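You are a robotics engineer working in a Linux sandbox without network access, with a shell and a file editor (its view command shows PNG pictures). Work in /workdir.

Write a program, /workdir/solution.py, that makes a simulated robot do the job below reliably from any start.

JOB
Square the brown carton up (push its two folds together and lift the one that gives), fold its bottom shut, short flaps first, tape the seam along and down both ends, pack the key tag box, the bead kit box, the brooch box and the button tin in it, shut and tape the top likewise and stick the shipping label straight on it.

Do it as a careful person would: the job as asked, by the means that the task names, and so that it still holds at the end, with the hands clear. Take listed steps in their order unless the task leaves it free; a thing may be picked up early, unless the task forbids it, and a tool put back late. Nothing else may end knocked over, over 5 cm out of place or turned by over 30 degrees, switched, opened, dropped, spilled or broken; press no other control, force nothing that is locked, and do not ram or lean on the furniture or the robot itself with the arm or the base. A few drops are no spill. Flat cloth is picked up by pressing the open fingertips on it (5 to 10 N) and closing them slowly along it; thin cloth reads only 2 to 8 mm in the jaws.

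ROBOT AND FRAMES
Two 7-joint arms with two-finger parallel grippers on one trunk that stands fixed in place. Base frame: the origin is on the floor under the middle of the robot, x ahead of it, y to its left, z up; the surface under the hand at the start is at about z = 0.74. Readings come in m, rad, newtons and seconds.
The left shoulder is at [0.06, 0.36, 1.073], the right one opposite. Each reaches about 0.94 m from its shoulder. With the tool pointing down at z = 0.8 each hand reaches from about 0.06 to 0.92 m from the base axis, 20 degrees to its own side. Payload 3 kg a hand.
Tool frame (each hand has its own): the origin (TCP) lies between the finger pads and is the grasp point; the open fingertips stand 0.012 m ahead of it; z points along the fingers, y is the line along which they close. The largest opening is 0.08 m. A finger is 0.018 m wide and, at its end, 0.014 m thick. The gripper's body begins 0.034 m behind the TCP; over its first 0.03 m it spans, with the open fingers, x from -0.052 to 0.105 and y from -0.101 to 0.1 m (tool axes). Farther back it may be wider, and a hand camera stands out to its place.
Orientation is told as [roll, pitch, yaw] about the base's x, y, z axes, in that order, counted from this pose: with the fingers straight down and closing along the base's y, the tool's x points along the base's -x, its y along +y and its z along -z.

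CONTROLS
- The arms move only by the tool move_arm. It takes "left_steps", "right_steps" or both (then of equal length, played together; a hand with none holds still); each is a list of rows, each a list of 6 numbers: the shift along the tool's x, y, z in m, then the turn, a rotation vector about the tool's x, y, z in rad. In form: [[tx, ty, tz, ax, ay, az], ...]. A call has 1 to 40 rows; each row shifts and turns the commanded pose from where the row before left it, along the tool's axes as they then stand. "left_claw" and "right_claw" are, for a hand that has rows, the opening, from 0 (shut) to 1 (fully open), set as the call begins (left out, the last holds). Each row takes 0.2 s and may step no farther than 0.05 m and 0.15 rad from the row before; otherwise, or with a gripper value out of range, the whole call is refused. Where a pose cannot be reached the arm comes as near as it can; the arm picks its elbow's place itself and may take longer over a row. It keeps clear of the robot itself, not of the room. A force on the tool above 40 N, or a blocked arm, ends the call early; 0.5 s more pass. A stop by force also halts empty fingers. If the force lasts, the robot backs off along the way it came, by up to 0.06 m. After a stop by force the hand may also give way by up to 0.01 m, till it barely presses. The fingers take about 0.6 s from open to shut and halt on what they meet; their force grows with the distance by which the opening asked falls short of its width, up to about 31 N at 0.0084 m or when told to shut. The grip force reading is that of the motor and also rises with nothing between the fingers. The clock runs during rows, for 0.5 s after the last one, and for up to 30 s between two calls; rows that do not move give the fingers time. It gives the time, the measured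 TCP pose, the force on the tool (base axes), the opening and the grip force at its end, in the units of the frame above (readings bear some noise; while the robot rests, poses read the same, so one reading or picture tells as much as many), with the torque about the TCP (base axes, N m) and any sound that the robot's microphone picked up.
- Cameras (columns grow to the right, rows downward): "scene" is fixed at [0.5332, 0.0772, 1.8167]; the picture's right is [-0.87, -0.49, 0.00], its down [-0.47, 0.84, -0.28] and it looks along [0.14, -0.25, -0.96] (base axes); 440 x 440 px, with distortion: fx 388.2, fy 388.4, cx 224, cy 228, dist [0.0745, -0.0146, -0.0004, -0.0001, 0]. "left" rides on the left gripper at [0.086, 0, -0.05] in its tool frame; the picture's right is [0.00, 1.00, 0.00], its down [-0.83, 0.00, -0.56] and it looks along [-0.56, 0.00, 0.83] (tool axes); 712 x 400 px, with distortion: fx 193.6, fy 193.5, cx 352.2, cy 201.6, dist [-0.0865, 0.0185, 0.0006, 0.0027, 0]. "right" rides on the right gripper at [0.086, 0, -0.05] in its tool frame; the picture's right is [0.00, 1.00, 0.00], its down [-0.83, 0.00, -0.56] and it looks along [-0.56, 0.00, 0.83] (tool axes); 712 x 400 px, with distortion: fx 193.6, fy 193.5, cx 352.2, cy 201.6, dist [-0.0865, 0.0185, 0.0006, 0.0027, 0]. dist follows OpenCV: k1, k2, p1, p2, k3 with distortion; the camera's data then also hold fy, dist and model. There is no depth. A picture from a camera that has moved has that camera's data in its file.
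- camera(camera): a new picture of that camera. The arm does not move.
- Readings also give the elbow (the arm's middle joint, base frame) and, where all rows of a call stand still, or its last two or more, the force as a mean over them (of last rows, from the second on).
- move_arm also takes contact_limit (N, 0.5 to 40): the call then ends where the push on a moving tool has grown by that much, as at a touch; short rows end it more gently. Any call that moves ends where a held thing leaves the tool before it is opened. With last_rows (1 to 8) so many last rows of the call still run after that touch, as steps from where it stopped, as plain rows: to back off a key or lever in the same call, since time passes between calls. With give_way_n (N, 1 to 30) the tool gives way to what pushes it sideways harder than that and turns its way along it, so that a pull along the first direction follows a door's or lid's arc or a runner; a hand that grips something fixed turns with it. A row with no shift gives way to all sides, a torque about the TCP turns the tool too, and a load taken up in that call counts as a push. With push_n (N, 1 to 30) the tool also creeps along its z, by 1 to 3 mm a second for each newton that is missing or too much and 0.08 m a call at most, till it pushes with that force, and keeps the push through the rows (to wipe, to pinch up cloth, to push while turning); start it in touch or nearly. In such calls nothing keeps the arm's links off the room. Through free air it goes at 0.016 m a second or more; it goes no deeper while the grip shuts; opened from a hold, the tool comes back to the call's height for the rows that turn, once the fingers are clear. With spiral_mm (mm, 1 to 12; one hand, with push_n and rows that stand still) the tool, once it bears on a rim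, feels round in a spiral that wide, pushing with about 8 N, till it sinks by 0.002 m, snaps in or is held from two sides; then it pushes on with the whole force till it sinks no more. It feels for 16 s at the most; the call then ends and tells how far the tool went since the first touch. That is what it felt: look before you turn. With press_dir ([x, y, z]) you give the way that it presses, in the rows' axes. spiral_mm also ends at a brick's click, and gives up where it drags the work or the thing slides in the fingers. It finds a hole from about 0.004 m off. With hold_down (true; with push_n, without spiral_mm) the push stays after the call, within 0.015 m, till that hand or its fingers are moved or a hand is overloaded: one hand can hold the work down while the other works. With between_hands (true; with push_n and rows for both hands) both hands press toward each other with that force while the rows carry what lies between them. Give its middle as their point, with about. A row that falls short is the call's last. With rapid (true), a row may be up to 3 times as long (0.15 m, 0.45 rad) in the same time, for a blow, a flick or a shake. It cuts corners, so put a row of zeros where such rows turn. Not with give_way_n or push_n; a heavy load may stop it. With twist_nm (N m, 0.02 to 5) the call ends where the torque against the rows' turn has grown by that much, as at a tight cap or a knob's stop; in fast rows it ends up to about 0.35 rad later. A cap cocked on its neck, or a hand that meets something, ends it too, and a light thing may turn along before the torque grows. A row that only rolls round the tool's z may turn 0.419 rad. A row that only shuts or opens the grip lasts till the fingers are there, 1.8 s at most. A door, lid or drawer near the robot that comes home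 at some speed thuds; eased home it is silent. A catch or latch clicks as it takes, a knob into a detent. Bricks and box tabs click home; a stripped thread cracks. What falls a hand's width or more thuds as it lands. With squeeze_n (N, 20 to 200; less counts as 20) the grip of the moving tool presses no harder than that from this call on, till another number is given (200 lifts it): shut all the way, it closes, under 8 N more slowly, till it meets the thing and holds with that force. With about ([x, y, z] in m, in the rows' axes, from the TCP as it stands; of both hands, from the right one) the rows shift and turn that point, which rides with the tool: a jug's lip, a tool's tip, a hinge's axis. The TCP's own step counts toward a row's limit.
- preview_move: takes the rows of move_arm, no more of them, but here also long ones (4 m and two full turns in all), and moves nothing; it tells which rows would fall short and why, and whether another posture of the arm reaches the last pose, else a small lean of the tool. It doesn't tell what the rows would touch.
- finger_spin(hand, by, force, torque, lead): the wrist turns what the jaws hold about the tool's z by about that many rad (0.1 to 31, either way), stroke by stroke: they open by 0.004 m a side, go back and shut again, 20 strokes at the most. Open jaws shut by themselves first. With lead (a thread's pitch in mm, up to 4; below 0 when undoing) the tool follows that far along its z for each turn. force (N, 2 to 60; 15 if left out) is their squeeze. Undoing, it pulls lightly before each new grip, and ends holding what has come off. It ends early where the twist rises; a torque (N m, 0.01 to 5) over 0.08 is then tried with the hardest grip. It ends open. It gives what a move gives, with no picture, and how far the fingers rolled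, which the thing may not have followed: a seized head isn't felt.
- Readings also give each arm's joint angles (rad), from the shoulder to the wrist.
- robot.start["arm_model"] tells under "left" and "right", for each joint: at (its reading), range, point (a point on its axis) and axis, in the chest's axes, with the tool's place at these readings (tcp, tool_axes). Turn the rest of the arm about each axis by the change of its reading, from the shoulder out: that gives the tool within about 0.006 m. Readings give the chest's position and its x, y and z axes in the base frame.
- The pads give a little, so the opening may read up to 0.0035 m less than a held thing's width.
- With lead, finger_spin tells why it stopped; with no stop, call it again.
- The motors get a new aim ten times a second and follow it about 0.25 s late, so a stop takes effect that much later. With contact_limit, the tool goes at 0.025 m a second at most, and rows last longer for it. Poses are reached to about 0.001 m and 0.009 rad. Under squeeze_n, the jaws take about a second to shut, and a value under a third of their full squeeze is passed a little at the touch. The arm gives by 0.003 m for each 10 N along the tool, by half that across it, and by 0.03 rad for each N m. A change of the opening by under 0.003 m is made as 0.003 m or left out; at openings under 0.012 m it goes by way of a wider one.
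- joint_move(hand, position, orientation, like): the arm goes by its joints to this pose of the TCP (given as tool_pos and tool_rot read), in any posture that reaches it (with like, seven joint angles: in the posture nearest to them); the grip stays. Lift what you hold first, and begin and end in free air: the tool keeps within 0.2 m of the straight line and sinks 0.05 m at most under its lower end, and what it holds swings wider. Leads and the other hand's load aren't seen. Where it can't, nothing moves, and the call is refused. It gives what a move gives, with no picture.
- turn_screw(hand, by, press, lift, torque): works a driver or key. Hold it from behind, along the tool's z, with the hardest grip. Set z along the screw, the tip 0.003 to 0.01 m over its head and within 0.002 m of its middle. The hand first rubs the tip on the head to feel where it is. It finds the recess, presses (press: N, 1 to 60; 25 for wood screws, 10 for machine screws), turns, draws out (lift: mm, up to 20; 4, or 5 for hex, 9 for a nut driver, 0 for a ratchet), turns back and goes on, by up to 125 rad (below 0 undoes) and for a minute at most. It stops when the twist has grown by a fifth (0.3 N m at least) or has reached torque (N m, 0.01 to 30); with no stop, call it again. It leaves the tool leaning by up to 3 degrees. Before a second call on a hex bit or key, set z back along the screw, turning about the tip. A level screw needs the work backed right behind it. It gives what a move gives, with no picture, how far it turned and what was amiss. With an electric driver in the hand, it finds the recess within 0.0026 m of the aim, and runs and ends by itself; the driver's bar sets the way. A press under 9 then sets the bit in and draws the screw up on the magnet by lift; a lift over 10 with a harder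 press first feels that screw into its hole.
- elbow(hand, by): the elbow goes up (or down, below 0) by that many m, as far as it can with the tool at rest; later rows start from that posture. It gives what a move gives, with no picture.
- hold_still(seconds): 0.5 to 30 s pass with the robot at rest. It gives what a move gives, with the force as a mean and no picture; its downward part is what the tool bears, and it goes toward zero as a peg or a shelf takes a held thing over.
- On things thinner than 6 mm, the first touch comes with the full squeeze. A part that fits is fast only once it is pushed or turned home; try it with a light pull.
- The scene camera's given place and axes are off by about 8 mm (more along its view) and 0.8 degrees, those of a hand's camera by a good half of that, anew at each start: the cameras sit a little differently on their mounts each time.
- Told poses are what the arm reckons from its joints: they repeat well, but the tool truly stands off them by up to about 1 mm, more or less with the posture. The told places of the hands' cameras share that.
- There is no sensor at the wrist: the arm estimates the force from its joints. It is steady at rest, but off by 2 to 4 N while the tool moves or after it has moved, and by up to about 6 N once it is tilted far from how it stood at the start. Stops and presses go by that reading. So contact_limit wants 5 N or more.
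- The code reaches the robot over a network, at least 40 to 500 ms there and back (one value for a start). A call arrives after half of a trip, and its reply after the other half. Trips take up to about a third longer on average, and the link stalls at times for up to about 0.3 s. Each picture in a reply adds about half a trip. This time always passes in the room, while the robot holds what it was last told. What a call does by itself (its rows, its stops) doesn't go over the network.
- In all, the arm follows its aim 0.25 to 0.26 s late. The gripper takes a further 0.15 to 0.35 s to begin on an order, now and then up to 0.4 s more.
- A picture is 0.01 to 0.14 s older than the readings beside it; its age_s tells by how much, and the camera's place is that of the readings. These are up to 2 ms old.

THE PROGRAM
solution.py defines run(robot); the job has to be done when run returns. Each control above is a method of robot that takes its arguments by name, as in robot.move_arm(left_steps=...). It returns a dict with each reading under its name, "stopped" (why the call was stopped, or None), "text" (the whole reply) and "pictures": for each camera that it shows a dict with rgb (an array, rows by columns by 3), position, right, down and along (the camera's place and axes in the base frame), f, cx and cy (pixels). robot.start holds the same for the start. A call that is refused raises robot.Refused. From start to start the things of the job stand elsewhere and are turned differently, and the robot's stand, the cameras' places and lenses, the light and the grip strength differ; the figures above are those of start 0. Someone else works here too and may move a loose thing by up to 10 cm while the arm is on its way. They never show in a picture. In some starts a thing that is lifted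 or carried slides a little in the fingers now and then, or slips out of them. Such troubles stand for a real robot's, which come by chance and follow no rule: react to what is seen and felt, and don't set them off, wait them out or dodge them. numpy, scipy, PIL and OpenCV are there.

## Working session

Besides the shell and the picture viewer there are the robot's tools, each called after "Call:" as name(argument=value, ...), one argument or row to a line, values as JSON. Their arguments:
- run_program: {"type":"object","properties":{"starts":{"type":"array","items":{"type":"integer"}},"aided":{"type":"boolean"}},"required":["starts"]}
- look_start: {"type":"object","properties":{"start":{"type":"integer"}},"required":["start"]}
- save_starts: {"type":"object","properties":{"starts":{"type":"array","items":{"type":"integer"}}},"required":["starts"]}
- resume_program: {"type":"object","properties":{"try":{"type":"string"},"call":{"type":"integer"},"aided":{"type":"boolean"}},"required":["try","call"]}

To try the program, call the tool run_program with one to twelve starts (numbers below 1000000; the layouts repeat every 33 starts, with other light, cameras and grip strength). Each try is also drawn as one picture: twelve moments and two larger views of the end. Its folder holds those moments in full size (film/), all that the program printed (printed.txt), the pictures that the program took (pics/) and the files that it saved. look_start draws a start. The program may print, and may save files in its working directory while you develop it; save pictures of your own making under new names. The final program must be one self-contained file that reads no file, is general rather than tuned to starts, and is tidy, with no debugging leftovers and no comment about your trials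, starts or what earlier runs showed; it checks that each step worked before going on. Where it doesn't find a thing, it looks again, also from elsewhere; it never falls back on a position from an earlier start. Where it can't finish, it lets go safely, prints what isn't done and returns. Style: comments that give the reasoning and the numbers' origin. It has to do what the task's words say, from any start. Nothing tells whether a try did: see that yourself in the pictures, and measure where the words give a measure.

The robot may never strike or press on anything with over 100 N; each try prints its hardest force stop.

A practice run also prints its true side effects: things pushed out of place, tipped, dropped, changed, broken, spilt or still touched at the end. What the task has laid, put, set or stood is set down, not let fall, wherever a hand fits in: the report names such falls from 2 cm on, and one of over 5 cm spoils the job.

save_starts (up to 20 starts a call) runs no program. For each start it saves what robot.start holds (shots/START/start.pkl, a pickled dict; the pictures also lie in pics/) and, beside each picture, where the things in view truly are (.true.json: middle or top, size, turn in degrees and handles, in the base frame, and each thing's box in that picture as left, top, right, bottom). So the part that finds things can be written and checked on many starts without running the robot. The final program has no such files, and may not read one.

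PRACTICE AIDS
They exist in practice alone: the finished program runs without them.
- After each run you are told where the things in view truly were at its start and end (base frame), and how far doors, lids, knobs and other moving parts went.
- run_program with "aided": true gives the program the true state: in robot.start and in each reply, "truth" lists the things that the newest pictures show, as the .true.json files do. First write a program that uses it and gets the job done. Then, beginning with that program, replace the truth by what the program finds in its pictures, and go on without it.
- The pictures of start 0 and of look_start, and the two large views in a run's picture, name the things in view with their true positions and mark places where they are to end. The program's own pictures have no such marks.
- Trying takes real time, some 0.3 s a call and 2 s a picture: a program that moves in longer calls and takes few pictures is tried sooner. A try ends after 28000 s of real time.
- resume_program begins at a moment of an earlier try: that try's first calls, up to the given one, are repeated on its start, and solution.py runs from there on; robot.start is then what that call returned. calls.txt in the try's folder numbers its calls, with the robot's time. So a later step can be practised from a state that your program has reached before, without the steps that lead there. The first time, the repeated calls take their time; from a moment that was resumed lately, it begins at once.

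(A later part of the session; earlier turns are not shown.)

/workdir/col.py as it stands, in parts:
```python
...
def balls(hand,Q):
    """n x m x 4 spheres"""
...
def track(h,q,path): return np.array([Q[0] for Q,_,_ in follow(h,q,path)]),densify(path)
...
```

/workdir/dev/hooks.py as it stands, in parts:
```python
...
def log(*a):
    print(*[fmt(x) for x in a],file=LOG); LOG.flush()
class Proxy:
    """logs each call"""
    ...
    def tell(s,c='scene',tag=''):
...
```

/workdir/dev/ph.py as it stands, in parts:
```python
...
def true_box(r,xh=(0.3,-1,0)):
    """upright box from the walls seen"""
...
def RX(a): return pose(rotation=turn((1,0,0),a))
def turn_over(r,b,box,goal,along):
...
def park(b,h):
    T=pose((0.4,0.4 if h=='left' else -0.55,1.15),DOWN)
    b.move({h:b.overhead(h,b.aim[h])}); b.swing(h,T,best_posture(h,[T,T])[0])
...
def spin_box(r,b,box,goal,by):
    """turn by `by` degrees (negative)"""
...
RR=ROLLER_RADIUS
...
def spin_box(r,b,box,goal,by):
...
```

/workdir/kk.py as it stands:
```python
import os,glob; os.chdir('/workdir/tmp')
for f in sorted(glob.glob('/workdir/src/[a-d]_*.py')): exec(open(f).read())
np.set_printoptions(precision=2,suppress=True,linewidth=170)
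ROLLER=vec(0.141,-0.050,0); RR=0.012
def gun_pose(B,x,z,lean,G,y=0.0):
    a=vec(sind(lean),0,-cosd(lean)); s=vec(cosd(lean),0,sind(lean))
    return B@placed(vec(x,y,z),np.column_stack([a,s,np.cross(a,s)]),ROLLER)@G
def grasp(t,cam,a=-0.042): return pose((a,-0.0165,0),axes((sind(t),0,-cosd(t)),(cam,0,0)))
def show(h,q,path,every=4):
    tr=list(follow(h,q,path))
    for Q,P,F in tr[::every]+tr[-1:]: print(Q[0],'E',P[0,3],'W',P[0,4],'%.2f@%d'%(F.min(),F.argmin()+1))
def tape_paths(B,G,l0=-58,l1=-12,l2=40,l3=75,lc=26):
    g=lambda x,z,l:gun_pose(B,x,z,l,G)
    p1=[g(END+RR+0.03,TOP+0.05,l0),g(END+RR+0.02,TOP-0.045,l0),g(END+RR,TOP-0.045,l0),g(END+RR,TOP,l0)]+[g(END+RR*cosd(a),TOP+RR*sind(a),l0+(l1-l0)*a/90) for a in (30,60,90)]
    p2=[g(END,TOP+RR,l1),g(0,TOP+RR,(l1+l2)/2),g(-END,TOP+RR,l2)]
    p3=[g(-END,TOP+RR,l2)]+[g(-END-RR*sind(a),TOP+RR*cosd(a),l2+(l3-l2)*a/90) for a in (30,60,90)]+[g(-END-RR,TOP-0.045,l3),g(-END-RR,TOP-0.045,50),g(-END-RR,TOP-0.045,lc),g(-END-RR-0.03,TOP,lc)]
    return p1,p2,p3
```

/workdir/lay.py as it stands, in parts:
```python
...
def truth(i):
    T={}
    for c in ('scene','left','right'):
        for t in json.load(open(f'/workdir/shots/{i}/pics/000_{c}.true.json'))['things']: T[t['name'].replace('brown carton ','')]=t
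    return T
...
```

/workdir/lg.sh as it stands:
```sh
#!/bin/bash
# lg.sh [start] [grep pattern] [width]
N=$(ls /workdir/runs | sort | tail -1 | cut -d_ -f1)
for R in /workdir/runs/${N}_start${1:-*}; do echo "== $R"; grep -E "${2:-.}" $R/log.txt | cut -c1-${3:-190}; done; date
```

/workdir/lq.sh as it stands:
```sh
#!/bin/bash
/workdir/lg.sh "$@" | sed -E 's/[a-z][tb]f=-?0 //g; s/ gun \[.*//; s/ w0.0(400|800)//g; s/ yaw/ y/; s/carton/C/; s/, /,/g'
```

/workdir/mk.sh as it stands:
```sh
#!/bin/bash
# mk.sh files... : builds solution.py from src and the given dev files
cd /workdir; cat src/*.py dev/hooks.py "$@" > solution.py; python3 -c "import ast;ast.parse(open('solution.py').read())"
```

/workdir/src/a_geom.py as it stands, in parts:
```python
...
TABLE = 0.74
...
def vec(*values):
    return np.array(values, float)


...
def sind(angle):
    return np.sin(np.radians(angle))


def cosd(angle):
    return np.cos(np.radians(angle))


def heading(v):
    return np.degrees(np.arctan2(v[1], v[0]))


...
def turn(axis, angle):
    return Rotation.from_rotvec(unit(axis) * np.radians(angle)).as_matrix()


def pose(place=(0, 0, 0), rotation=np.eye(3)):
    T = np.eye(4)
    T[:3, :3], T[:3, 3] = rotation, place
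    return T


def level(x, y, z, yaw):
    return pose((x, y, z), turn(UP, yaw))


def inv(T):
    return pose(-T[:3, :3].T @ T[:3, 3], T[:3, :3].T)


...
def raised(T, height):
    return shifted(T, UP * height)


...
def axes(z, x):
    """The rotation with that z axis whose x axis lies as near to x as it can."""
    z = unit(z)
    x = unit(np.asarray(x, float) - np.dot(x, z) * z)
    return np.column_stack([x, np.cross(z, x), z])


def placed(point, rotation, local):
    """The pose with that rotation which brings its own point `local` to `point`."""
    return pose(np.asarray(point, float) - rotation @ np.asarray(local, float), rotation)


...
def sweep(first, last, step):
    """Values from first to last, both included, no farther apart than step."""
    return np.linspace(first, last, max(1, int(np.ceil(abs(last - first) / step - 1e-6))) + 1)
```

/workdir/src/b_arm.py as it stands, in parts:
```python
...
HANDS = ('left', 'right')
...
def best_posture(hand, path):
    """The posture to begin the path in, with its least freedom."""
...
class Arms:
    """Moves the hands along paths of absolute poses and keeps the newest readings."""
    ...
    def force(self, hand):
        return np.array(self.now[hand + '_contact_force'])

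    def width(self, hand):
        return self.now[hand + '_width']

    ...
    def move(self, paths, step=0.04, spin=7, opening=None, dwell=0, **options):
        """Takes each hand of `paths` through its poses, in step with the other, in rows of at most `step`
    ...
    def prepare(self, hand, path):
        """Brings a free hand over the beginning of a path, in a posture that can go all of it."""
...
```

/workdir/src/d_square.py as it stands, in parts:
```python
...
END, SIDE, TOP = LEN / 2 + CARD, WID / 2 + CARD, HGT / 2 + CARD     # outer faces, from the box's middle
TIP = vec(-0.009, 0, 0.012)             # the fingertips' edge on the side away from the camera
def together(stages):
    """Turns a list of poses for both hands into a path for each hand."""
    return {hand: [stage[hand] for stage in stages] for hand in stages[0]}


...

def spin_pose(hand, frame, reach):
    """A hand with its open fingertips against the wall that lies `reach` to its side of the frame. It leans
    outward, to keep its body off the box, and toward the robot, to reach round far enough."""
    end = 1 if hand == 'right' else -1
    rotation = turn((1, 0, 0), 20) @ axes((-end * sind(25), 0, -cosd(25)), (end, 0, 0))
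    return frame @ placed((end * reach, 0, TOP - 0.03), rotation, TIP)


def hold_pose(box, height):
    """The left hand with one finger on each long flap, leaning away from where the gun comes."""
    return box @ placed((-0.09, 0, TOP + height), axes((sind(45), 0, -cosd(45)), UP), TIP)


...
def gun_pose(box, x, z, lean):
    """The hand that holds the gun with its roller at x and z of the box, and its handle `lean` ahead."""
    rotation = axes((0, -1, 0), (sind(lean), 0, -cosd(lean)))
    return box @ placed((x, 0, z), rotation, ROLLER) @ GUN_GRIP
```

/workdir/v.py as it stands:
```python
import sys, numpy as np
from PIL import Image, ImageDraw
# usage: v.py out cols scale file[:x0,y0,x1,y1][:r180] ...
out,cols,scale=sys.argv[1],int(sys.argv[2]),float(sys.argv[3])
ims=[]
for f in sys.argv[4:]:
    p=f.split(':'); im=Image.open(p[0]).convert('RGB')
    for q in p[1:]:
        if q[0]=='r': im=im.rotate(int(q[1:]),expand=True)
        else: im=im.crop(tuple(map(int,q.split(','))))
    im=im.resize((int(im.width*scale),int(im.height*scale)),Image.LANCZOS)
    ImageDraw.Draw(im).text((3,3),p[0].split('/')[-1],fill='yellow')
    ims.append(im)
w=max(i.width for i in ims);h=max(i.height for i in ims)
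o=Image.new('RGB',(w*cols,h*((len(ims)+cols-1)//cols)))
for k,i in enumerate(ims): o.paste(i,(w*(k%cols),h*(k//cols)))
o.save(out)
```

Call:
resume_program(
  try="075_start15",
  call=205,
  aided=true,
)

```text
start 15: the program ran to its end; ended at 505 s after 62 calls; force stops 0; side effects: none; picture: runs/077_start15/film.png
truly, at the start (base frame, m): brown carton middle [0.623, -0.202, 0.742], turned -93.0 degrees; key tag box middle [0.573, 0.063, 0.754], turned 80.0 degrees; brown carton inside top [0.578, -0.2, 0.818], turned -93.0 degrees; bead kit box middle [0.567, 0.178, 0.757], turned 12.0 degrees; brooch box middle [0.735, 0.208, 0.756], turned -22.0 degrees; button tin middle [0.725, 0.06, 0.754], turned 59.0 degrees; shipping label middle [0.835, 0.037, 0.815], turned -117.0 degrees; brown carton left wall middle [0.624, -0.167, 0.748], turned to 2.0 degrees (shut 90.0, open 0.0); brown carton left bottom flap middle [0.539, -0.163, 0.748], turned to 0.0 degrees (shut 90.0, open 0.0); brown carton front bottom flap middle [0.534, -0.198, 0.742], turned to 0.0 degrees (shut 90.0, open 0.0); brown carton back wall middle [0.616, -0.351, 0.751], turned to 178.0 degrees (shut 90.0, open 0.0); brown carton left top flap middle [0.709, -0.17, 0.748], turned to 0.0 degrees (shut 90.0, open 0.0); brown carton front top flap middle [0.711, -0.205, 0.742], turned to 0.0 degrees (shut 90.0, open 0.0); brown carton back bottom flap middle [0.527, -0.347, 0.751], turned to 0.0 degrees (shut 90.0, open 0.0); brown carton back top flap middle [0.705, -0.355, 0.751], turned to 0.0 degrees (shut 90.0, open 0.0); brown carton right wall middle [0.614, -0.387, 0.744], turned to 2.0 degrees (shut 90.0, open 0.0)
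truly, at the end (base frame, m): brown carton middle [0.787, -0.096, 0.866], turned 128.0 degrees; key tag box middle [0.573, 0.063, 0.754], turned 80.0 degrees; brown carton inside top [0.726, -0.143, 0.911], turned 128.0 degrees; bead kit box middle [0.567, 0.178, 0.757], turned 12.0 degrees; brooch box middle [0.735, 0.208, 0.756], turned -22.0 degrees; button tin middle [0.725, 0.06, 0.754], turned 59.0 degrees; shipping label middle [0.835, 0.037, 0.815], turned -117.0 degrees; brown carton right bottom flap middle [0.679, -0.083, 0.913], turned to 89.9 degrees (shut 90.0, open 0.0); brown carton left bottom flap middle [0.771, -0.198, 0.913], turned to 89.9 degrees (shut 90.0, open 0.0); brown carton right wall middle [0.657, -0.052, 0.866], turned to 87.9 degrees (shut 90.0, open 0.0); brown carton left wall middle [0.793, -0.23, 0.866], turned to 87.9 degrees (shut 90.0, open 0.0); brown carton back bottom flap middle [0.693, -0.162, 0.917], turned to 90.2 degrees (shut 90.0, open 0.0); brown carton back wall middle [0.662, -0.185, 0.866], turned to 92.1 degrees (shut 90.0, open 0.0); brown carton front bottom flap middle [0.757, -0.119, 0.917], turned to 90.2 degrees (shut 90.0, open 0.0); brown carton left top flap middle [0.793, -0.23, 0.782], turned to -0.0 degrees (shut 90.0, open 0.0); brown carton back top flap middle [0.663, -0.185, 0.778], turned to 0.6 degrees (shut 90.0, open 0.0)
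truly, parts that move: brown carton left wall turns from 90 (shut) to 0 (open) degrees: 2 at the start, 2 to 88 on the way, 87.9 at the end; brown carton left bottom flap turns from 90 (shut) to 0 (open) degrees: 0 at the start, 0 to 90 on the way, 89.9 at the end; brown carton front bottom flap turns from 90 (shut) to 0 (open) degrees: 0 at the start, 0 to 90.3 on the way, 90.2 at the end; brown carton back wall turns from 90 (shut) to 0 (open) degrees: 178 at the start, 92 to 178 on the way, 92.1 at the end; brown carton left top flap turns from 90 (shut) to 0 (open) degrees: 0 at the start, 0 to 0 on the way, -0 at the end; brown carton front top flap turns from 90 (shut) to 0 (open) degrees: 0 at the start, 0 to 0.8 on the way, 0.8 at the end; brown carton back bottom flap turns from 90 (shut) to 0 (open) degrees: 0 at the start, 0 to 90.3 on the way, 90.2 at the end; brown carton back top flap turns from 90 (shut) to 0 (open) degrees: 0 at the start, 0 to 1.1 on the way, 0.6 at the end
```

```bash
cd /workdir && ./lq.sh 15 "^@"
```

```text
== /workdir/runs/077_start15
@ 25 20 0.005 0.06 0.03 to -100 [-0 -20] 1.1 F 7.2
@ 25 20 0.005 0.06 0.03 to -55 [0 27] 0.7 F 10.8
@ 25 20 0.0025 0.06 0.03 to -100 [-1 64] 1.6 F 3.7
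@ 25 20 0.0025 0.06 0.03 to -55 [2 99] 0.4 F 3.7
@ 12 20 0.005 0.06 0.03 to -100 [-1 46] 2.2 F 7.6
@ 12 20 0.005 0.06 0.03 to -55 [0 49] 1.1 F 10.1
@ 25 5 0.005 0.06 0.03 to -100 [-1 59] 1.1 F 6
@ 25 5 0.005 0.06 0.03 to -55 [1 90] 0.7 F 7.2
@ 25 20 0.008 0.06 0.03 to -100 [-1 86] 1.6 F 12.1
@ 25 20 0.008 0.06 0.03 to -55 [-1 103] 1.5 F 13.1
@ 40 20 0.005 0.06 0.03 to -100 [-2 101] 2.2 F 8.1
@ 40 20 0.005 0.06 0.03 to -55 [-0 103] 1.5 F 9.5
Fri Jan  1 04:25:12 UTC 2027
```

```bash
cd /workdir && cat > dev/x7.py <<'EOF'
def run(robot):
    r=Proxy(robot,205); b=Arms(r)
    B=level(0.6265,-0.2025,0.866,-51.3); goal=vec(0.64,-0.2,0.866)
    lean,roll,press,gap,depth,step=25,20,0.005,0.06,0.03,6
    def sp(hand,frame,reach,h=0):
        end = 1 if hand == 'right' else -1
        rotation = turn((1, 0, 0), roll) @ axes((-end * sind(lean), 0, -cosd(lean)), (end, 0, 0))
        return raised(frame @ placed((end * reach, 0, TOP - depth), rotation, TIP),h)
    both=lambda F,reach,h=0:{k:sp(k,F,reach,h) for k in HANDS}
    psi=heading(B[:3,0]); to=-100
    way=[level(*(B[:3,3]+(goal-B[:3,3])*s),psi+(to-psi)*s) for s in sweep(0,1,step/45)]
    for h in HANDS: b.prepare(h,[sp(h,way[0],END+0.025,0.07)]+[sp(h,F,END) for F in way])
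    b.move(together([both(way[0],END+0.025,0.07),both(way[0],END+0.025)]),opening={h:gap for h in HANDS},step=0.03)
    def rep(F):
        C=true_box(r); log('@',np.round((inv(F)@C)[:3,3]*1000),round(heading(C[:3,0])-heading(F[:3,0]),1),r.truth['brown carton']['tilt'],np.round(F[:3,:3].T@b.force('left'),1),np.round(F[:3,:3].T@b.force('right'),1))
    rep(way[0])
    b.move(both(way[0],END-press),step=0.006); rep(way[0])
    r.hold_still(seconds=3); rep(way[0]); r.tell('left'); r.tell('right')
    for i in (1,3,5,7):
        b.move(together([both(F,END-press) for F in way[i:i+2]]),step=0.02,spin=step+0.5); rep(way[i+1])
    r.tell('left'); r.tell('right')
    b.move(both(way[-1],END+0.025),step=0.015); rep(way[-1])
    b.move(both(way[-1],END+0.025,0.07),step=0.015); rep(way[-1])
EOF
./mk.sh dev/ph.py dev/x7.py
```

```text
(no output)
```

Call:
resume_program(
  try="075_start15",
  call=205,
  aided=true,
)

```text
start 15: the program ran to its end; ended at 416 s after 24 calls; force stops 0; side effects: none; picture: runs/078_start15/film.png
truly, at the start (base frame, m): brown carton middle [0.623, -0.202, 0.742], turned -93.0 degrees; key tag box middle [0.573, 0.063, 0.754], turned 80.0 degrees; brown carton inside top [0.578, -0.2, 0.818], turned -93.0 degrees; bead kit box middle [0.567, 0.178, 0.757], turned 12.0 degrees; brooch box middle [0.735, 0.208, 0.756], turned -22.0 degrees; button tin middle [0.725, 0.06, 0.754], turned 59.0 degrees; shipping label middle [0.835, 0.037, 0.815], turned -117.0 degrees; brown carton left wall middle [0.624, -0.167, 0.748], turned to 2.0 degrees (shut 90.0, open 0.0); brown carton left bottom flap middle [0.539, -0.163, 0.748], turned to 0.0 degrees (shut 90.0, open 0.0); brown carton front bottom flap middle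 [0.534, -0.198, 0.742], turned to 0.0 degrees (shut 90.0, open 0.0); brown carton back wall middle [0.616, -0.351, 0.751], turned to 178.0 degrees (shut 90.0, open 0.0); brown carton left top flap middle [0.709, -0.17, 0.748], turned to 0.0 degrees (shut 90.0, open 0.0); brown carton front top flap middle [0.711, -0.205, 0.742], turned to 0.0 degrees (shut 90.0, open 0.0); brown carton back bottom flap middle [0.527, -0.347, 0.751], turned to 0.0 degrees (shut 90.0, open 0.0); brown carton back top flap middle [0.705, -0.355, 0.751], turned to 0.0 degrees (shut 90.0, open 0.0); brown carton right wall middle [0.614, -0.387, 0.744], turned to 2.0 degrees (shut 90.0, open 0.0)
truly, at the end (base frame, m): brown carton middle [0.704, -0.21, 0.866], turned 82.0 degrees; key tag box middle [0.573, 0.063, 0.754], turned 80.0 degrees; brown carton inside top [0.628, -0.2, 0.911], turned 82.0 degrees; bead kit box middle [0.567, 0.178, 0.757], turned 12.0 degrees; brooch box middle [0.735, 0.208, 0.756], turned -22.0 degrees; button tin middle [0.725, 0.06, 0.754], turned 59.0 degrees; shipping label middle [0.835, 0.037, 0.815], turned -117.0 degrees; brown carton left bottom flap middle [0.62, -0.271, 0.913], turned to 90.0 degrees (shut 90.0, open 0.0); brown carton right bottom flap middle [0.637, -0.124, 0.913], turned to 90.0 degrees (shut 90.0, open 0.0); brown carton left wall middle [0.613, -0.308, 0.866], turned to 87.9 degrees (shut 90.0, open 0.0); brown carton right wall middle [0.644, -0.087, 0.866], turned to 87.9 degrees (shut 90.0, open 0.0); brown carton front bottom flap middle [0.666, -0.205, 0.917], turned to 90.3 degrees (shut 90.0, open 0.0); brown carton back bottom flap middle [0.59, -0.19, 0.917], turned to 90.3 degrees (shut 90.0, open 0.0); brown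 carton left top flap middle [0.613, -0.308, 0.782], turned to -0.0 degrees (shut 90.0, open 0.0); brown carton right top flap middle [0.644, -0.087, 0.782], turned to 0.1 degrees (shut 90.0, open 0.0); brown carton back wall middle [0.553, -0.184, 0.866], turned to 92.1 degrees (shut 90.0, open 0.0)
truly, parts that move: brown carton left wall turns from 90 (shut) to 0 (open) degrees: 2 at the start, 2 to 88 on the way, 87.9 at the end; brown carton left bottom flap turns from 90 (shut) to 0 (open) degrees: 0 at the start, 0 to 90 on the way, 90 at the end; brown carton front bottom flap turns from 90 (shut) to 0 (open) degrees: 0 at the start, 0 to 90.3 on the way, 90.3 at the end; brown carton back wall turns from 90 (shut) to 0 (open) degrees: 178 at the start, 92 to 178 on the way, 92.1 at the end; brown carton left top flap turns from 90 (shut) to 0 (open) degrees: 0 at the start, 0 to 0 on the way, -0 at the end; brown carton front top flap turns from 90 (shut) to 0 (open) degrees: 0 at the start, 0 to 0.8 on the way, 0.8 at the end; brown carton back bottom flap turns from 90 (shut) to 0 (open) degrees: 0 at the start, 0 to 90.3 on the way, 90.3 at the end; brown carton back top flap turns from 90 (shut) to 0 (open) degrees: 0 at the start, 0 to 1 on the way, 1 at the end
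```

```bash
cd /workdir && ./lq.sh 15 "^@"; P=runs/078_start15/pics; python3 v.py tmp/a.png 2 1.0 $(ls $P/*left.png $P/*right.png | tail -4)
```

```text
== /workdir/runs/078_start15
@ [1 1 0] 0 90 [-0.8 0.4 0.1] [0 0.6 2.9]
@ [2 1 0] 0.8 90 [-11.4 -0.6 0.8] [10.6 0.3 1.4]
@ [2 1 0] 0.8 90 [-11.4 -0.6 0.8] [10.6 0.3 1.4]
@ [1 -7 0] 1.2 90 [-9.1 -0.6 -1.8] [9.1 0.7 1.7]
@ [1 -8 0] 1.5 90 [-10.8 0.1 -2.7] [8.5 -0.5 2.7]
@ [-1 -12 0] 1 90 [-9.1 0.2 -0.5] [6.7 1.4 2.9]
@ [-1 -12 0] 1.1 90 [-7.7 -0.6 -1.1] [8.4 -1.4 2.5]
@ [-1 -12 0] 1.1 90 [-1.8 -0.7 -1.2] [0 0.5 2]
@ [-1 -12 0] 1.1 90 [-0.9 0.5 -1.2] [0.5 1.1 1.7]
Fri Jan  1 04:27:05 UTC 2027
```

View /workdir/tmp/a.png

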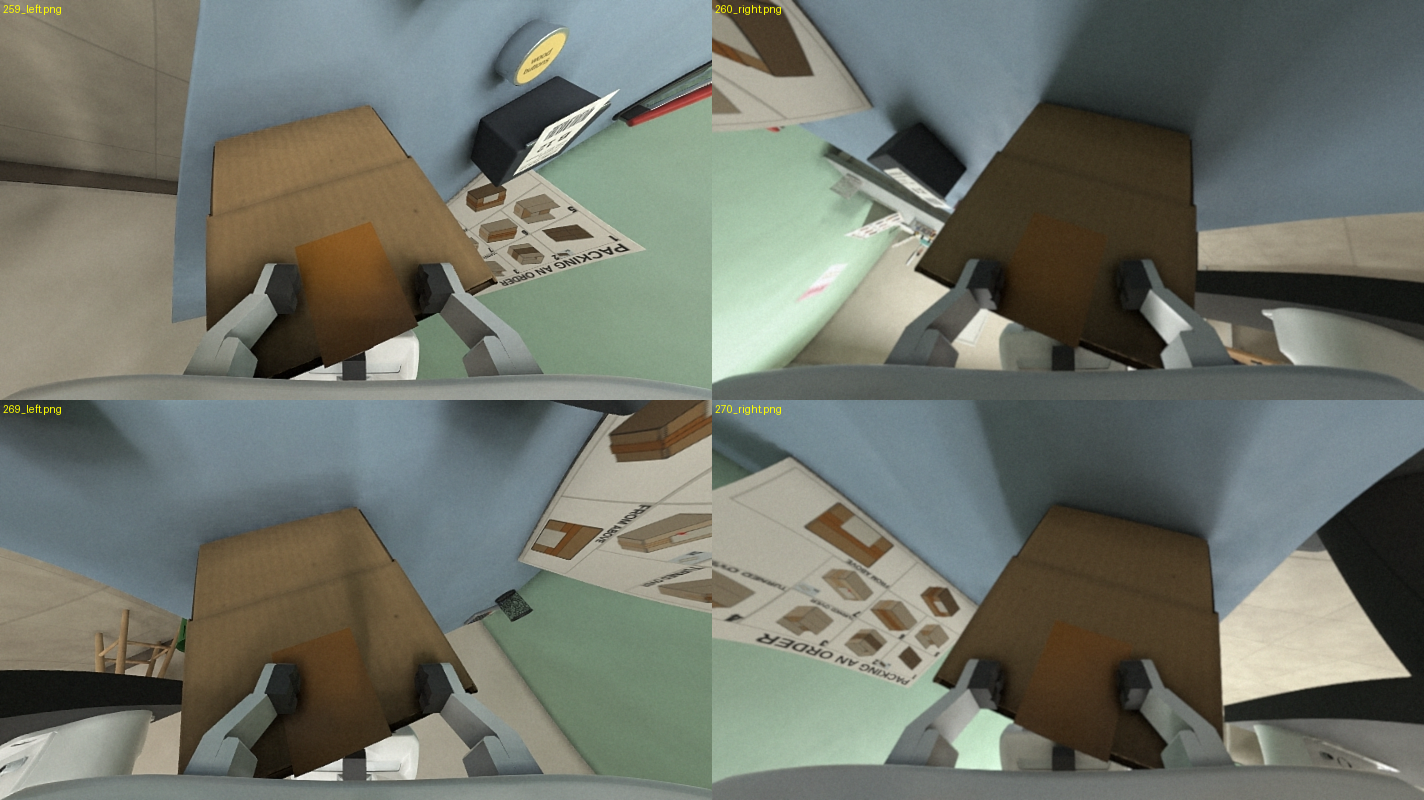

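```bash
cd /workdir && cat > dev/x7.py <<'EOF'
def run(robot):
    r=Proxy(robot,205); b=Arms(r)
    B=level(0.6265,-0.2025,0.866,-51.3)
    first=True; sg=1
    for lean,roll,press,gap,depth in ((0,0,0.005,0.06,0.025),(0,20,0.005,0.06,0.025),(4,20,0.005,0.06,0.025),(8,20,0.005,0.06,0.025),(25,0,0.005,0.06,0.025),(25,20,0.005,0.06,0.025),(25,20,0.005,0.0,0.025),(45,20,0.005,0.06,0.025),(45,0,0.005,0.06,0.025)):
        def sp(hand,frame,reach,h=0):
            end = 1 if hand == 'right' else -1
            rotation = turn((1, 0, 0), roll) @ axes((-end * sind(lean), 0, -cosd(lean)), (end, 0, 0))
            return raised(frame @ placed((end * reach, 0, TOP - depth), rotation, TIP),h)
        both=lambda F,reach,h=0:{k:sp(k,F,reach,h) for k in HANDS}
        way=[B,B@pose((0,0.02*sg,0))]
        if first:
            for h in HANDS: b.prepare(h,[sp(h,way[0],END+0.025,0.07)]+[sp(h,F,END) for F in way])
        first=False
        b.move(together([both(way[0],END+0.025,0.07),both(way[0],END+0.025)]),opening={h:gap for h in HANDS},step=0.03)
        b.move(both(way[0],END-press),step=0.006)
        b.move(both(way[1],END-press),step=0.005)
        F=B[:3,:3].T@(b.force('left')-b.force('right'))/2; G=B[:3,:3].T@(b.force('left')+b.force('right'))
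        b.move(together([both(way[-1],END+0.025),both(way[-1],END+0.025,0.07)]),step=0.015)
        B=true_box(r); log('@',lean,roll,press,gap,depth,'sg',sg,np.round((inv(way[0])@B)[:2,3]*1000),'F',np.round(F,1),np.round(G,1))
        sg=-1 if B[0,3]>0.635 else 1
EOF
./mk.sh dev/ph.py dev/x7.py
```

```text
(no output)
```

Call:
resume_program(
  try="075_start15",
  call=205,
  aided=true,
)

```text
start 15: the program crashed; ended at 457 s after 44 calls; force stops 0; side effects: none; picture: runs/079_start15/film.png
truly, at the start (base frame, m): brown carton middle [0.623, -0.202, 0.742], turned -93.0 degrees; key tag box middle [0.573, 0.063, 0.754], turned 80.0 degrees; brown carton inside top [0.578, -0.2, 0.818], turned -93.0 degrees; bead kit box middle [0.567, 0.178, 0.757], turned 12.0 degrees; brooch box middle [0.735, 0.208, 0.756], turned -22.0 degrees; button tin middle [0.725, 0.06, 0.754], turned 59.0 degrees; shipping label middle [0.835, 0.037, 0.815], turned -117.0 degrees; brown carton left wall middle [0.624, -0.167, 0.748], turned to 2.0 degrees (shut 90.0, open 0.0); brown carton left bottom flap middle [0.539, -0.163, 0.748], turned to 0.0 degrees (shut 90.0, open 0.0); brown carton front bottom flap middle [0.534, -0.198, 0.742], turned to 0.0 degrees (shut 90.0, open 0.0); brown carton back wall middle [0.616, -0.351, 0.751], turned to 178.0 degrees (shut 90.0, open 0.0); brown carton left top flap middle [0.709, -0.17, 0.748], turned to 0.0 degrees (shut 90.0, open 0.0); brown carton front top flap middle [0.711, -0.205, 0.742], turned to 0.0 degrees (shut 90.0, open 0.0); brown carton back bottom flap middle [0.527, -0.347, 0.751], turned to 0.0 degrees (shut 90.0, open 0.0); brown carton back top flap middle [0.705, -0.355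, 0.751], turned to 0.0 degrees (shut 90.0, open 0.0); brown carton right wall middle [0.614, -0.387, 0.744], turned to 2.0 degrees (shut 90.0, open 0.0)
truly, at the end (base frame, m): brown carton middle [0.706, -0.142, 0.866], turned 137.0 degrees; key tag box middle [0.573, 0.063, 0.754], turned 80.0 degrees; brown carton inside top [0.654, -0.197, 0.911], turned 137.0 degrees; bead kit box middle [0.567, 0.178, 0.757], turned 12.0 degrees; brooch box middle [0.735, 0.208, 0.756], turned -22.0 degrees; button tin middle [0.725, 0.06, 0.754], turned 59.0 degrees; shipping label middle [0.835, 0.037, 0.815], turned -117.0 degrees; brown carton right bottom flap middle [0.597, -0.146, 0.913], turned to 89.9 degrees (shut 90.0, open 0.0); brown carton left bottom flap middle [0.706, -0.245, 0.913], turned to 89.9 degrees (shut 90.0, open 0.0); brown carton left wall middle [0.733, -0.273, 0.866], turned to 88.0 degrees (shut 90.0, open 0.0); brown carton right wall middle [0.57, -0.119, 0.866], turned to 88.0 degrees (shut 90.0, open 0.0); brown carton back bottom flap middle [0.623, -0.222, 0.917], turned to 90.2 degrees (shut 90.0, open 0.0); brown carton front bottom flap middle [0.68, -0.169, 0.917], turned to 90.3 degrees (shut 90.0, open 0.0); brown carton left top flap middle [0.733, -0.273, 0.782], turned to -0.0 degrees (shut 90.0, open 0.0); brown carton back wall middle [0.597, -0.25, 0.866], turned to 92.0 degrees (shut 90.0, open 0.0); brown carton back top flap middle [0.597, -0.25, 0.778], turned to -0.2 degrees (shut 90.0, open 0.0)
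truly, parts that move: brown carton left wall turns from 90 (shut) to 0 (open) degrees: 2 at the start, 2 to 88 on the way, 88 at the end; brown carton left bottom flap turns from 90 (shut) to 0 (open) degrees: 0 at the start, 0 to 90 on the way, 89.9 at the end; brown carton front bottom flap turns from 90 (shut) to 0 (open) degrees: 0 at the start, 0 to 90.3 on the way, 90.3 at the end; brown carton back wall turns from 90 (shut) to 0 (open) degrees: 178 at the start, 92 to 178 on the way, 92 at the end; brown carton left top flap turns from 90 (shut) to 0 (open) degrees: 0 at the start, 0 to 0 on the way, -0 at the end; brown carton front top flap turns from 90 (shut) to 0 (open) degrees: 0 at the start, 0 to 0 on the way, 0 at the end; brown carton back bottom flap turns from 90 (shut) to 0 (open) degrees: 0 at the start, 0 to 90.3 on the way, 90.2 at the end; brown carton back top flap turns from 90 (shut) to 0 (open) degrees: 0 at the start, -0.8 to 5 on the way, -0.2 at the end
Traceback (most recent call last):
  File "solution.py", line 644, in run
    b.move(together([both(way[0],END+0.025,0.07),both(way[0],END+0.025)]),opening={h:gap for h in HANDS},step=0.03)
    ~~~~~~^^^^^^^^^^^^^^^^^^^^^^^^^^^^^^^^^^^^^^^^^^^^^^^^^^^^^^^^^^^^^^^^^^^^^^^^^^^^^^^^^^^^^^^^^^^^^^^^^^^^^^^^^
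  File "solution.py", line 277, in move
    raise Trouble(stopped)
<run_path>.Trouble: the left hand fell short
```

```bash
cd /workdir && ./lq.sh 15 "^@"
```

```text
== /workdir/runs/079_start15
@ 0 0 0.005 0.06 0.025 sg 1 [2 20] F [-13.4 -2.9 1] [-4.1 -0.8 3.7]
@ 0 20 0.005 0.06 0.025 sg -1 [1 -19] F [-16.8 -1.8 1.7] [0.1 -0.6 6.2]
@ 4 20 0.005 0.06 0.025 sg 1 [1 22] F [-13.4 -0.5 -0.2] [1.6 -2.6 5.5]
@ 8 20 0.005 0.06 0.025 sg -1 [2 -3] F [-11 -1.8 -1.3] [0.5 1.2 2.8]
@ 25 0 0.005 0.06 0.025 sg -1 [1 1] F [-10.8 -1.2 -1.5] [-1.7 0.3 1]
@ 25 20 0.005 0.06 0.025 sg -1 [1 -1] F [-7.5 -2.7 -1.6] [-1.7 1.1 1]
@ 25 20 0.005 0 0.025 sg -1 [1 0] F [-7.7 -1.3 -2] [0.7 3.1 2.9]
@ 45 20 0.005 0.06 0.025 sg -1 [1 2] F [-8.8 -2.2 -0.9] [0.6 1.8 1.6]
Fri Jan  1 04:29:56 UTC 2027
```

```bash
cd /workdir && python3 - <<'EOF'
s=open('src/d_square.py').read()
a=s.index('def spin_pose'); b=s.index('def hold_pose')
s=s[:a]+'''def spin_pose(hand, frame, reach):
    """A hand with its open fingers against the wall that lies `reach` to its side of the frame. Only their
    flat sides grip, so the right hand stands upright; the left one leans out, to leave the wrists room."""
    end, lean, roll, depth = (1, -2, 8, 0.022) if hand == 'right' else (-1, 25, 20, 0.03)
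    rotation = turn((1, 0, 0), roll) @ axes((-end * sind(lean), 0, -cosd(lean)), (end, 0, 0))
    return frame @ placed((end * reach, 0, TOP - depth), rotation, TIP)


'''+s[b:]
open('src/d_square.py','w').write(s)
EOF
cat > tmp/k4.py <<'EOF'
exec(open('/workdir/col.py').read())
for z in (0.866,0.794):
 for x,y in ((0.58,-0.1),(0.58,-0.2),(0.65,-0.1),(0.65,-0.2),(0.70,-0.1),(0.70,-0.2)):
    out=[]
    for reach in (END,SIDE):
        tr={}; fr=[]
        for h in HANDS:
            P=[spin_pose(h,level(x,y,z,a),reach) for a in sweep(-30,-124,4)]
            q,f=best_posture(h,P); fr.append(f)
            if q is None: break
            tr[h]=np.array([track(h,q,P[:i+1]+[P[i]])[0][-1] for i in range(0,len(P),4)])
        out.append((np.round(fr,2),gap(balls('left',tr['left']),balls('right',tr['right'])).round(2) if len(tr)==2 else None))
    print(z,x,y,*out[0],*out[1],flush=True)
EOF
python3 tmp/k4.py
cat > dev/x7.py <<'EOF'
def run(robot):
    r=Proxy(robot,205); b=Arms(r)
    B=level(0.6265,-0.2025,0.866,-51.3); goal=level(0.64,-0.2,0.866,0)
    B=spin_box(r,b,B,goal,-180)
    B=spin_box(r,b,B,goal,180)
EOF
./mk.sh dev/ph.py dev/x7.py
```

```text
0.866 0.58 -0.1 [0.14 0.61] [0.17 0.17 0.17 0.17 0.17 0.17 0.17] [0.52 0.67] [0.1 0.1 0.1 0.1 0.1 0.1 0.1]
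0.866 0.58 -0.2 [0.51 0.53] [0.17 0.17 0.17 0.17 0.17 0.17 0.17] [0.47 0.57] [0.1 0.1 0.1 0.1 0.1 0.1 0.1]
0.866 0.65 -0.1 [0.33 0.78] [0.17 0.17 0.17 0.17 0.17 0.17 0.17] [0.39 0.85] [0.1 0.1 0.1 0.1 0.1 0.1 0.1]
0.866 0.65 -0.2 [0.39 0.69] [0.17 0.17 0.17 0.17 0.17 0.17 0.17] [0.46 0.79] [0.1 0.1 0.1 0.1 0.1 0.1 0.1]
0.866 0.7 -0.1 [0.39 0.7 ] [0.11 0.16 0.17 0.17 0.17 0.17 0.17] [0.43 0.85] [0.09 0.1  0.1  0.1  0.1  0.1  0.1 ]
0.866 0.7 -0.2 [0.32 0.81] [0.09 0.14 0.17 0.17 0.17 0.17 0.17] [0.36 0.85] [0.09 0.1  0.1  0.1  0.1  0.1  0.1 ]
0.794 0.58 -0.1 [0.28 0.62] [0.17 0.17 0.17 0.17 0.17 0.17 0.17] [0.41 0.69] [0.1 0.1 0.1 0.1 0.1 0.1 0.1]
0.794 0.58 -0.2 [0.41 0.54] [0.17 0.17 0.17 0.17 0.17 0.17 0.17] [0.37 0.59] [0.1 0.1 0.1 0.1 0.1 0.1 0.1]
0.794 0.65 -0.1 [0.19 0.77] [0.17 0.17 0.17 0.17 0.17 0.17 0.17] [0.09 0.85] [0.1 0.1 0.1 0.1 0.1 0.1 0.1]
0.794 0.65 -0.2 [0.22 0.71] [0.17 0.17 0.17 0.17 0.17 0.17 0.17] [0.36 0.78] [0.1 0.1 0.1 0.1 0.1 0.1 0.1]
0.794 0.7 -0.1 [0.1  0.69] [0.14 0.17 0.17 0.17 0.17 0.17 0.17] [0.29 0.85] [0.1 0.1 0.1 0.1 0.1 0.1 0.1]
0.794 0.7 -0.2 [0.23 0.81] [0.11 0.15 0.17 0.17 0.17 0.17 0.17] [0.28 0.85] [0.08 0.1  0.1  0.1  0.1  0.1  0.1 ]
```

Call:
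resume_program(
  try="075_start15",
  call=205,
  aided=true,
)

```text
start 15: the program ran to its end; ended at 470 s after 40 calls; force stops 0; side effects: none; picture: runs/080_start15/film.png
truly, at the start (base frame, m): brown carton middle [0.623, -0.202, 0.742], turned -93.0 degrees; key tag box middle [0.573, 0.063, 0.754], turned 80.0 degrees; brown carton inside top [0.578, -0.2, 0.818], turned -93.0 degrees; bead kit box middle [0.567, 0.178, 0.757], turned 12.0 degrees; brooch box middle [0.735, 0.208, 0.756], turned -22.0 degrees; button tin middle [0.725, 0.06, 0.754], turned 59.0 degrees; shipping label middle [0.835, 0.037, 0.815], turned -117.0 degrees; brown carton left wall middle [0.624, -0.167, 0.748], turned to 2.0 degrees (shut 90.0, open 0.0); brown carton left bottom flap middle [0.539, -0.163, 0.748], turned to 0.0 degrees (shut 90.0, open 0.0); brown carton front bottom flap middle [0.534, -0.198, 0.742], turned to 0.0 degrees (shut 90.0, open 0.0); brown carton back wall middle [0.616, -0.351, 0.751], turned to 178.0 degrees (shut 90.0, open 0.0); brown carton left top flap middle [0.709, -0.17, 0.748], turned to 0.0 degrees (shut 90.0, open 0.0); brown carton front top flap middle [0.711, -0.205, 0.742], turned to 0.0 degrees (shut 90.0, open 0.0); brown carton back bottom flap middle [0.527, -0.347, 0.751], turned to 0.0 degrees (shut 90.0, open 0.0); brown carton back top flap middle [0.705, -0.355, 0.751], turned to 0.0 degrees (shut 90.0, open 0.0); brown carton right wall middle [0.614, -0.387, 0.744], turned to 2.0 degrees (shut 90.0, open 0.0)
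truly, at the end (base frame, m): brown carton middle [0.697, -0.154, 0.866], turned 132.0 degrees; key tag box middle [0.573, 0.063, 0.754], turned 80.0 degrees; brown carton inside top [0.639, -0.205, 0.911], turned 132.0 degrees; bead kit box middle [0.567, 0.178, 0.757], turned 12.0 degrees; brooch box middle [0.735, 0.208, 0.756], turned -22.0 degrees; button tin middle [0.725, 0.06, 0.754], turned 59.0 degrees; shipping label middle [0.835, 0.037, 0.815], turned -117.0 degrees; brown carton right bottom flap middle [0.588, -0.148, 0.913], turned to 89.9 degrees (shut 90.0, open 0.0); brown carton left bottom flap middle [0.687, -0.257, 0.913], turned to 89.9 degrees (shut 90.0, open 0.0); brown carton right wall middle [0.563, -0.119, 0.866], turned to 87.9 degrees (shut 90.0, open 0.0); brown carton left wall middle [0.712, -0.286, 0.866], turned to 87.9 degrees (shut 90.0, open 0.0); brown carton back bottom flap middle [0.607, -0.226, 0.917], turned to 90.2 degrees (shut 90.0, open 0.0); brown carton front bottom flap middle [0.668, -0.179, 0.917], turned to 90.2 degrees (shut 90.0, open 0.0); brown carton back wall middle [0.578, -0.252, 0.866], turned to 92.1 degrees (shut 90.0, open 0.0); brown carton left top flap middle [0.712, -0.286, 0.782], turned to -0.0 degrees (shut 90.0, open 0.0); brown carton back top flap middle [0.578, -0.252, 0.778], turned to 0.1 degrees (shut 90.0, open 0.0)
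truly, parts that move: brown carton left wall turns from 90 (shut) to 0 (open) degrees: 2 at the start, 2 to 88 on the way, 87.9 at the end; brown carton left bottom flap turns from 90 (shut) to 0 (open) degrees: 0 at the start, 0 to 90 on the way, 89.9 at the end; brown carton front bottom flap turns from 90 (shut) to 0 (open) degrees: 0 at the start, 0 to 90.3 on the way, 90.2 at the end; brown carton back wall turns from 90 (shut) to 0 (open) degrees: 178 at the start, 92 to 178 on the way, 92.1 at the end; brown carton left top flap turns from 90 (shut) to 0 (open) degrees: 0 at the start, 0 to 0 on the way, -0 at the end; brown carton front top flap turns from 90 (shut) to 0 (open) degrees: 0 at the start, -0.1 to 0.7 on the way, -0.1 at the end; brown carton back bottom flap turns from 90 (shut) to 0 (open) degrees: 0 at the start, 0 to 90.3 on the way, 90.2 at the end; brown carton back top flap turns from 90 (shut) to 0 (open) degrees: 0 at the start, -0.9 to 1 on the way, 0.1 at the end
```

```bash
cd /workdir && ./lq.sh 15 "BOX|>>" | cut -c1-170
```

```text
== /workdir/runs/080_start15
  BOX [0.641 -0.1985 0.866] -123.5 ['back wall','brown C','left wall','right wall']
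  BOX [0.6425 -0.2 0.866] 145 ['back wall','brown C','left wall','right wall']
  BOX [0.638 -0.202 0.866] 129.8 ['back wall','brown C','left wall','right wall']
  BOX [0.638 -0.202 0.866] -50.2 ['back wall','brown C','left wall','right wall']
  BOX [0.6385 -0.2015 0.866] -29.4 ['back wall','brown C','left wall','right wall']
  BOX [0.64 -0.2 0.866] 58.8 ['back wall','brown C','left wall','right wall']
  BOX [0.6375 -0.203 0.866] 130.2 ['back wall','brown C','left wall','right wall']
  BOX [0.6375 -0.203 0.866] -49.8 ['back wall','brown C','left wall','right wall']
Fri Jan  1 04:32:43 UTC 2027
```

```bash
cd /workdir && cat > dev/x7.py <<'EOF'
def run(robot):
    r=Proxy(robot,118); b=Arms(r)
    B=level(0.629,-0.1995,0.866,-52); b.aim['left']=hold_pose(B,-0.007)
    g=lambda x,z,l:gun_pose(B,x,z,l)
    f0=b.force('right')
    for p in (-0.004,0.0,0.003,0.006,0.009,0.012,0.015,-0.005):
        b.move({'right':g(END+RR-p,TOP-0.052,-58)},step=0.004,dwell=2)
        log('@',p,np.round(B[:3,:3].T@(b.force('right')-f0),1),np.round(B[:3,:3].T@b.force('left'),1),b.width('right'))
        r.tell('left')
EOF
./mk.sh dev/ph.py dev/x7.py
```

```text
(no output)
```

Call:
resume_program(
  try="071_start15",
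  call=118,
  aided=true,
)

```text
start 15: the program ran to its end; ended at 220 s after 16 calls; force stops 0; side effects: order carton back bottom is still touched; order carton front bottom is still touched; order tape gun is still touched; picture: runs/081_start15/film.png
truly, at the start (base frame, m): brown carton middle [0.623, -0.202, 0.742], turned -93.0 degrees; key tag box middle [0.573, 0.063, 0.754], turned 80.0 degrees; brown carton inside top [0.578, -0.2, 0.818], turned -93.0 degrees; bead kit box middle [0.567, 0.178, 0.757], turned 12.0 degrees; brooch box middle [0.735, 0.208, 0.756], turned -22.0 degrees; button tin middle [0.725, 0.06, 0.754], turned 59.0 degrees; shipping label middle [0.835, 0.037, 0.815], turned -117.0 degrees; brown carton left wall middle [0.624, -0.167, 0.748], turned to 2.0 degrees (shut 90.0, open 0.0); brown carton left bottom flap middle [0.539, -0.163, 0.748], turned to 0.0 degrees (shut 90.0, open 0.0); brown carton front bottom flap middle [0.534, -0.198, 0.742], turned to 0.0 degrees (shut 90.0, open 0.0); brown carton back wall middle [0.616, -0.351, 0.751], turned to 178.0 degrees (shut 90.0, open 0.0); brown carton left top flap middle [0.709, -0.17, 0.748], turned to 0.0 degrees (shut 90.0, open 0.0); brown carton front top flap middle [0.711, -0.205, 0.742], turned to 0.0 degrees (shut 90.0, open 0.0); brown carton back bottom flap middle [0.527, -0.347, 0.751], turned to 0.0 degrees (shut 90.0, open 0.0); brown carton back top flap middle [0.705, -0.355, 0.751], turned to 0.0 degrees (shut 90.0, open 0.0); brown carton right wall middle [0.614, -0.387, 0.744], turned to 2.0 degrees (shut 90.0, open 0.0)
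truly, at the end (base frame, m): brown carton middle [0.568, -0.243, 0.866], turned -51.0 degrees; key tag box middle [0.573, 0.063, 0.754], turned 80.0 degrees; brown carton inside top [0.627, -0.195, 0.911], turned -51.0 degrees; bead kit box middle [0.567, 0.178, 0.757], turned 12.0 degrees; brooch box middle [0.735, 0.208, 0.756], turned -22.0 degrees; button tin middle [0.725, 0.06, 0.754], turned 59.0 degrees; shipping label middle [0.835, 0.037, 0.815], turned -117.0 degrees; brown carton left bottom flap middle [0.581, -0.141, 0.913], turned to 90.0 degrees (shut 90.0, open 0.0); red tape gun middle [0.8, -0.417, 0.899], turned 129.0 degrees; brown carton left wall middle [0.558, -0.11, 0.866], turned to 87.9 degrees (shut 90.0, open 0.0); brown carton front bottom flap middle [0.597, -0.219, 0.917], turned to 90.3 degrees (shut 90.0, open 0.0); brown carton back bottom flap middle [0.66, -0.174, 0.917], turned to 90.3 degrees (shut 90.0, open 0.0); brown carton back wall middle [0.69, -0.15, 0.866], turned to 92.1 degrees (shut 90.0, open 0.0); brown carton right bottom flap middle [0.676, -0.253, 0.913], turned to 90.0 degrees (shut 90.0, open 0.0); brown carton front top flap middle [0.568, -0.243, 0.778], turned to 0.7 degrees (shut 90.0, open 0.0); brown carton right wall middle [0.7, -0.283, 0.866], turned to 87.9 degrees (shut 90.0, open 0.0)
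truly, parts that move: brown carton left wall turns from 90 (shut) to 0 (open) degrees: 2 at the start, 2 to 88 on the way, 87.9 at the end; brown carton left bottom flap turns from 90 (shut) to 0 (open) degrees: 0 at the start, 0 to 90 on the way, 90 at the end; brown carton front bottom flap turns from 90 (shut) to 0 (open) degrees: 0 at the start, 0 to 90.3 on the way, 90.3 at the end; brown carton back wall turns from 90 (shut) to 0 (open) degrees: 178 at the start, 92 to 178 on the way, 92.1 at the end; brown carton left top flap turns from 90 (shut) to 0 (open) degrees: 0 at the start, 0 to 0 on the way, 0 at the end; brown carton front top flap turns from 90 (shut) to 0 (open) degrees: 0 at the start, 0 to 0.8 on the way, 0.7 at the end; brown carton back bottom flap turns from 90 (shut) to 0 (open) degrees: 0 at the start, 0 to 90.3 on the way, 90.3 at the end; brown carton back top flap turns from 90 (shut) to 0 (open) degrees: 0 at the start, 0 to 0 on the way, 0 at the end
```

```bash
cd /workdir && ./lq.sh 15 "^@|TRUTH" | cut -c1-170
```

```text
== /workdir/runs/081_start15
@ -0.004 [-0.1 0.2 0.4] [-0.4 -0.1 13] 0.0221
  TRUTH#120  bbf=90 bw=92 fbf=90 ftf=1 lbf=90 lw=88 rbf=90 rw=88 C [0.568,-0.245,0.866] y -51.0 tilt 90
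@ 0 [2.8 1.2 0.4] [-0.8 -0 13.2] 0.0221
  TRUTH#122  bbf=90 bw=92 fbf=90 ftf=1 lbf=90 lw=88 rbf=90 rw=88 C [0.568,-0.245,0.866] y -51.0 tilt 90
@ 0.003 [6.1 0.5 1] [-2 -0.2 13.3] 0.0221
  TRUTH#124  bbf=90 bw=92 fbf=90 ftf=1 lbf=90 lw=88 rbf=90 rw=88 C [0.568,-0.245,0.867] y -51.0 tilt 90
@ 0.006 [9.5 -0.5 1.8] [-3.9 -0.3 13.7] 0.0221
  TRUTH#126  bbf=90 bw=92 fbf=90 ftf=1 lbf=90 lw=88 rbf=90 rw=88 C [0.568,-0.245,0.867] y -51.0 tilt 90
@ 0.009 [11.7 -0.3 3] [-7.1 -0.3 13.7] 0.0221
  TRUTH#128  bbf=90 bw=92 fbf=90 ftf=1 lbf=90 lw=88 rbf=90 rw=88 C [0.568,-0.244,0.866] y -51.0 tilt 90
@ 0.012 [14.4 0.9 2.2] [-9.4 -0.4 14.3] 0.0221
  TRUTH#130  bbf=90 bw=92 fbf=90 ftf=1 lbf=90 lw=88 rbf=90 rw=88 C [0.567,-0.243,0.866] y -51.0 tilt 90
@ 0.015 [17 -0.1 2.3] [-11.3 -0.5 14.3] 0.0221
  TRUTH#132  bbf=90 bw=92 fbf=90 ftf=1 lbf=90 lw=88 rbf=90 rw=88 C [0.567,-0.243,0.866] y -51.0 tilt 90
@ -0.005 [-0.3 -0.2 0.1] [-7.8 -0.2 13.9] 0.0221
  TRUTH#134  bbf=90 bw=92 fbf=90 ftf=1 lbf=90 lw=88 rbf=90 rw=88 C [0.568,-0.243,0.866] y -51.0 tilt 90
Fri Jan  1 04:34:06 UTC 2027
```

```bash
cd /workdir && cat > dev/x7.py <<'EOF'
def run(robot):
    r=Proxy(robot,205); b=Arms(r)
    B=level(0.6265,-0.2025,0.866,-51.3)
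    B=spin_box(r,b,B,level(0.64,-0.23,0.866,0),-87+51.3)
    park(b,'left'); park(b,'right')
    lying=level(0.66,-0.25,TABLE+SIDE+0.002,-87)@RX(90)
    turn_over(r,b,B@RX(180),lying,-0.02)
    turn_over(r,b,lying,level(0.65,-0.25,0.795,-87),0.035)
    park(b,'left'); park(b,'right')
    true_box(r)
EOF
./mk.sh dev/ph.py dev/x7.py
```

```text
(no output)
```

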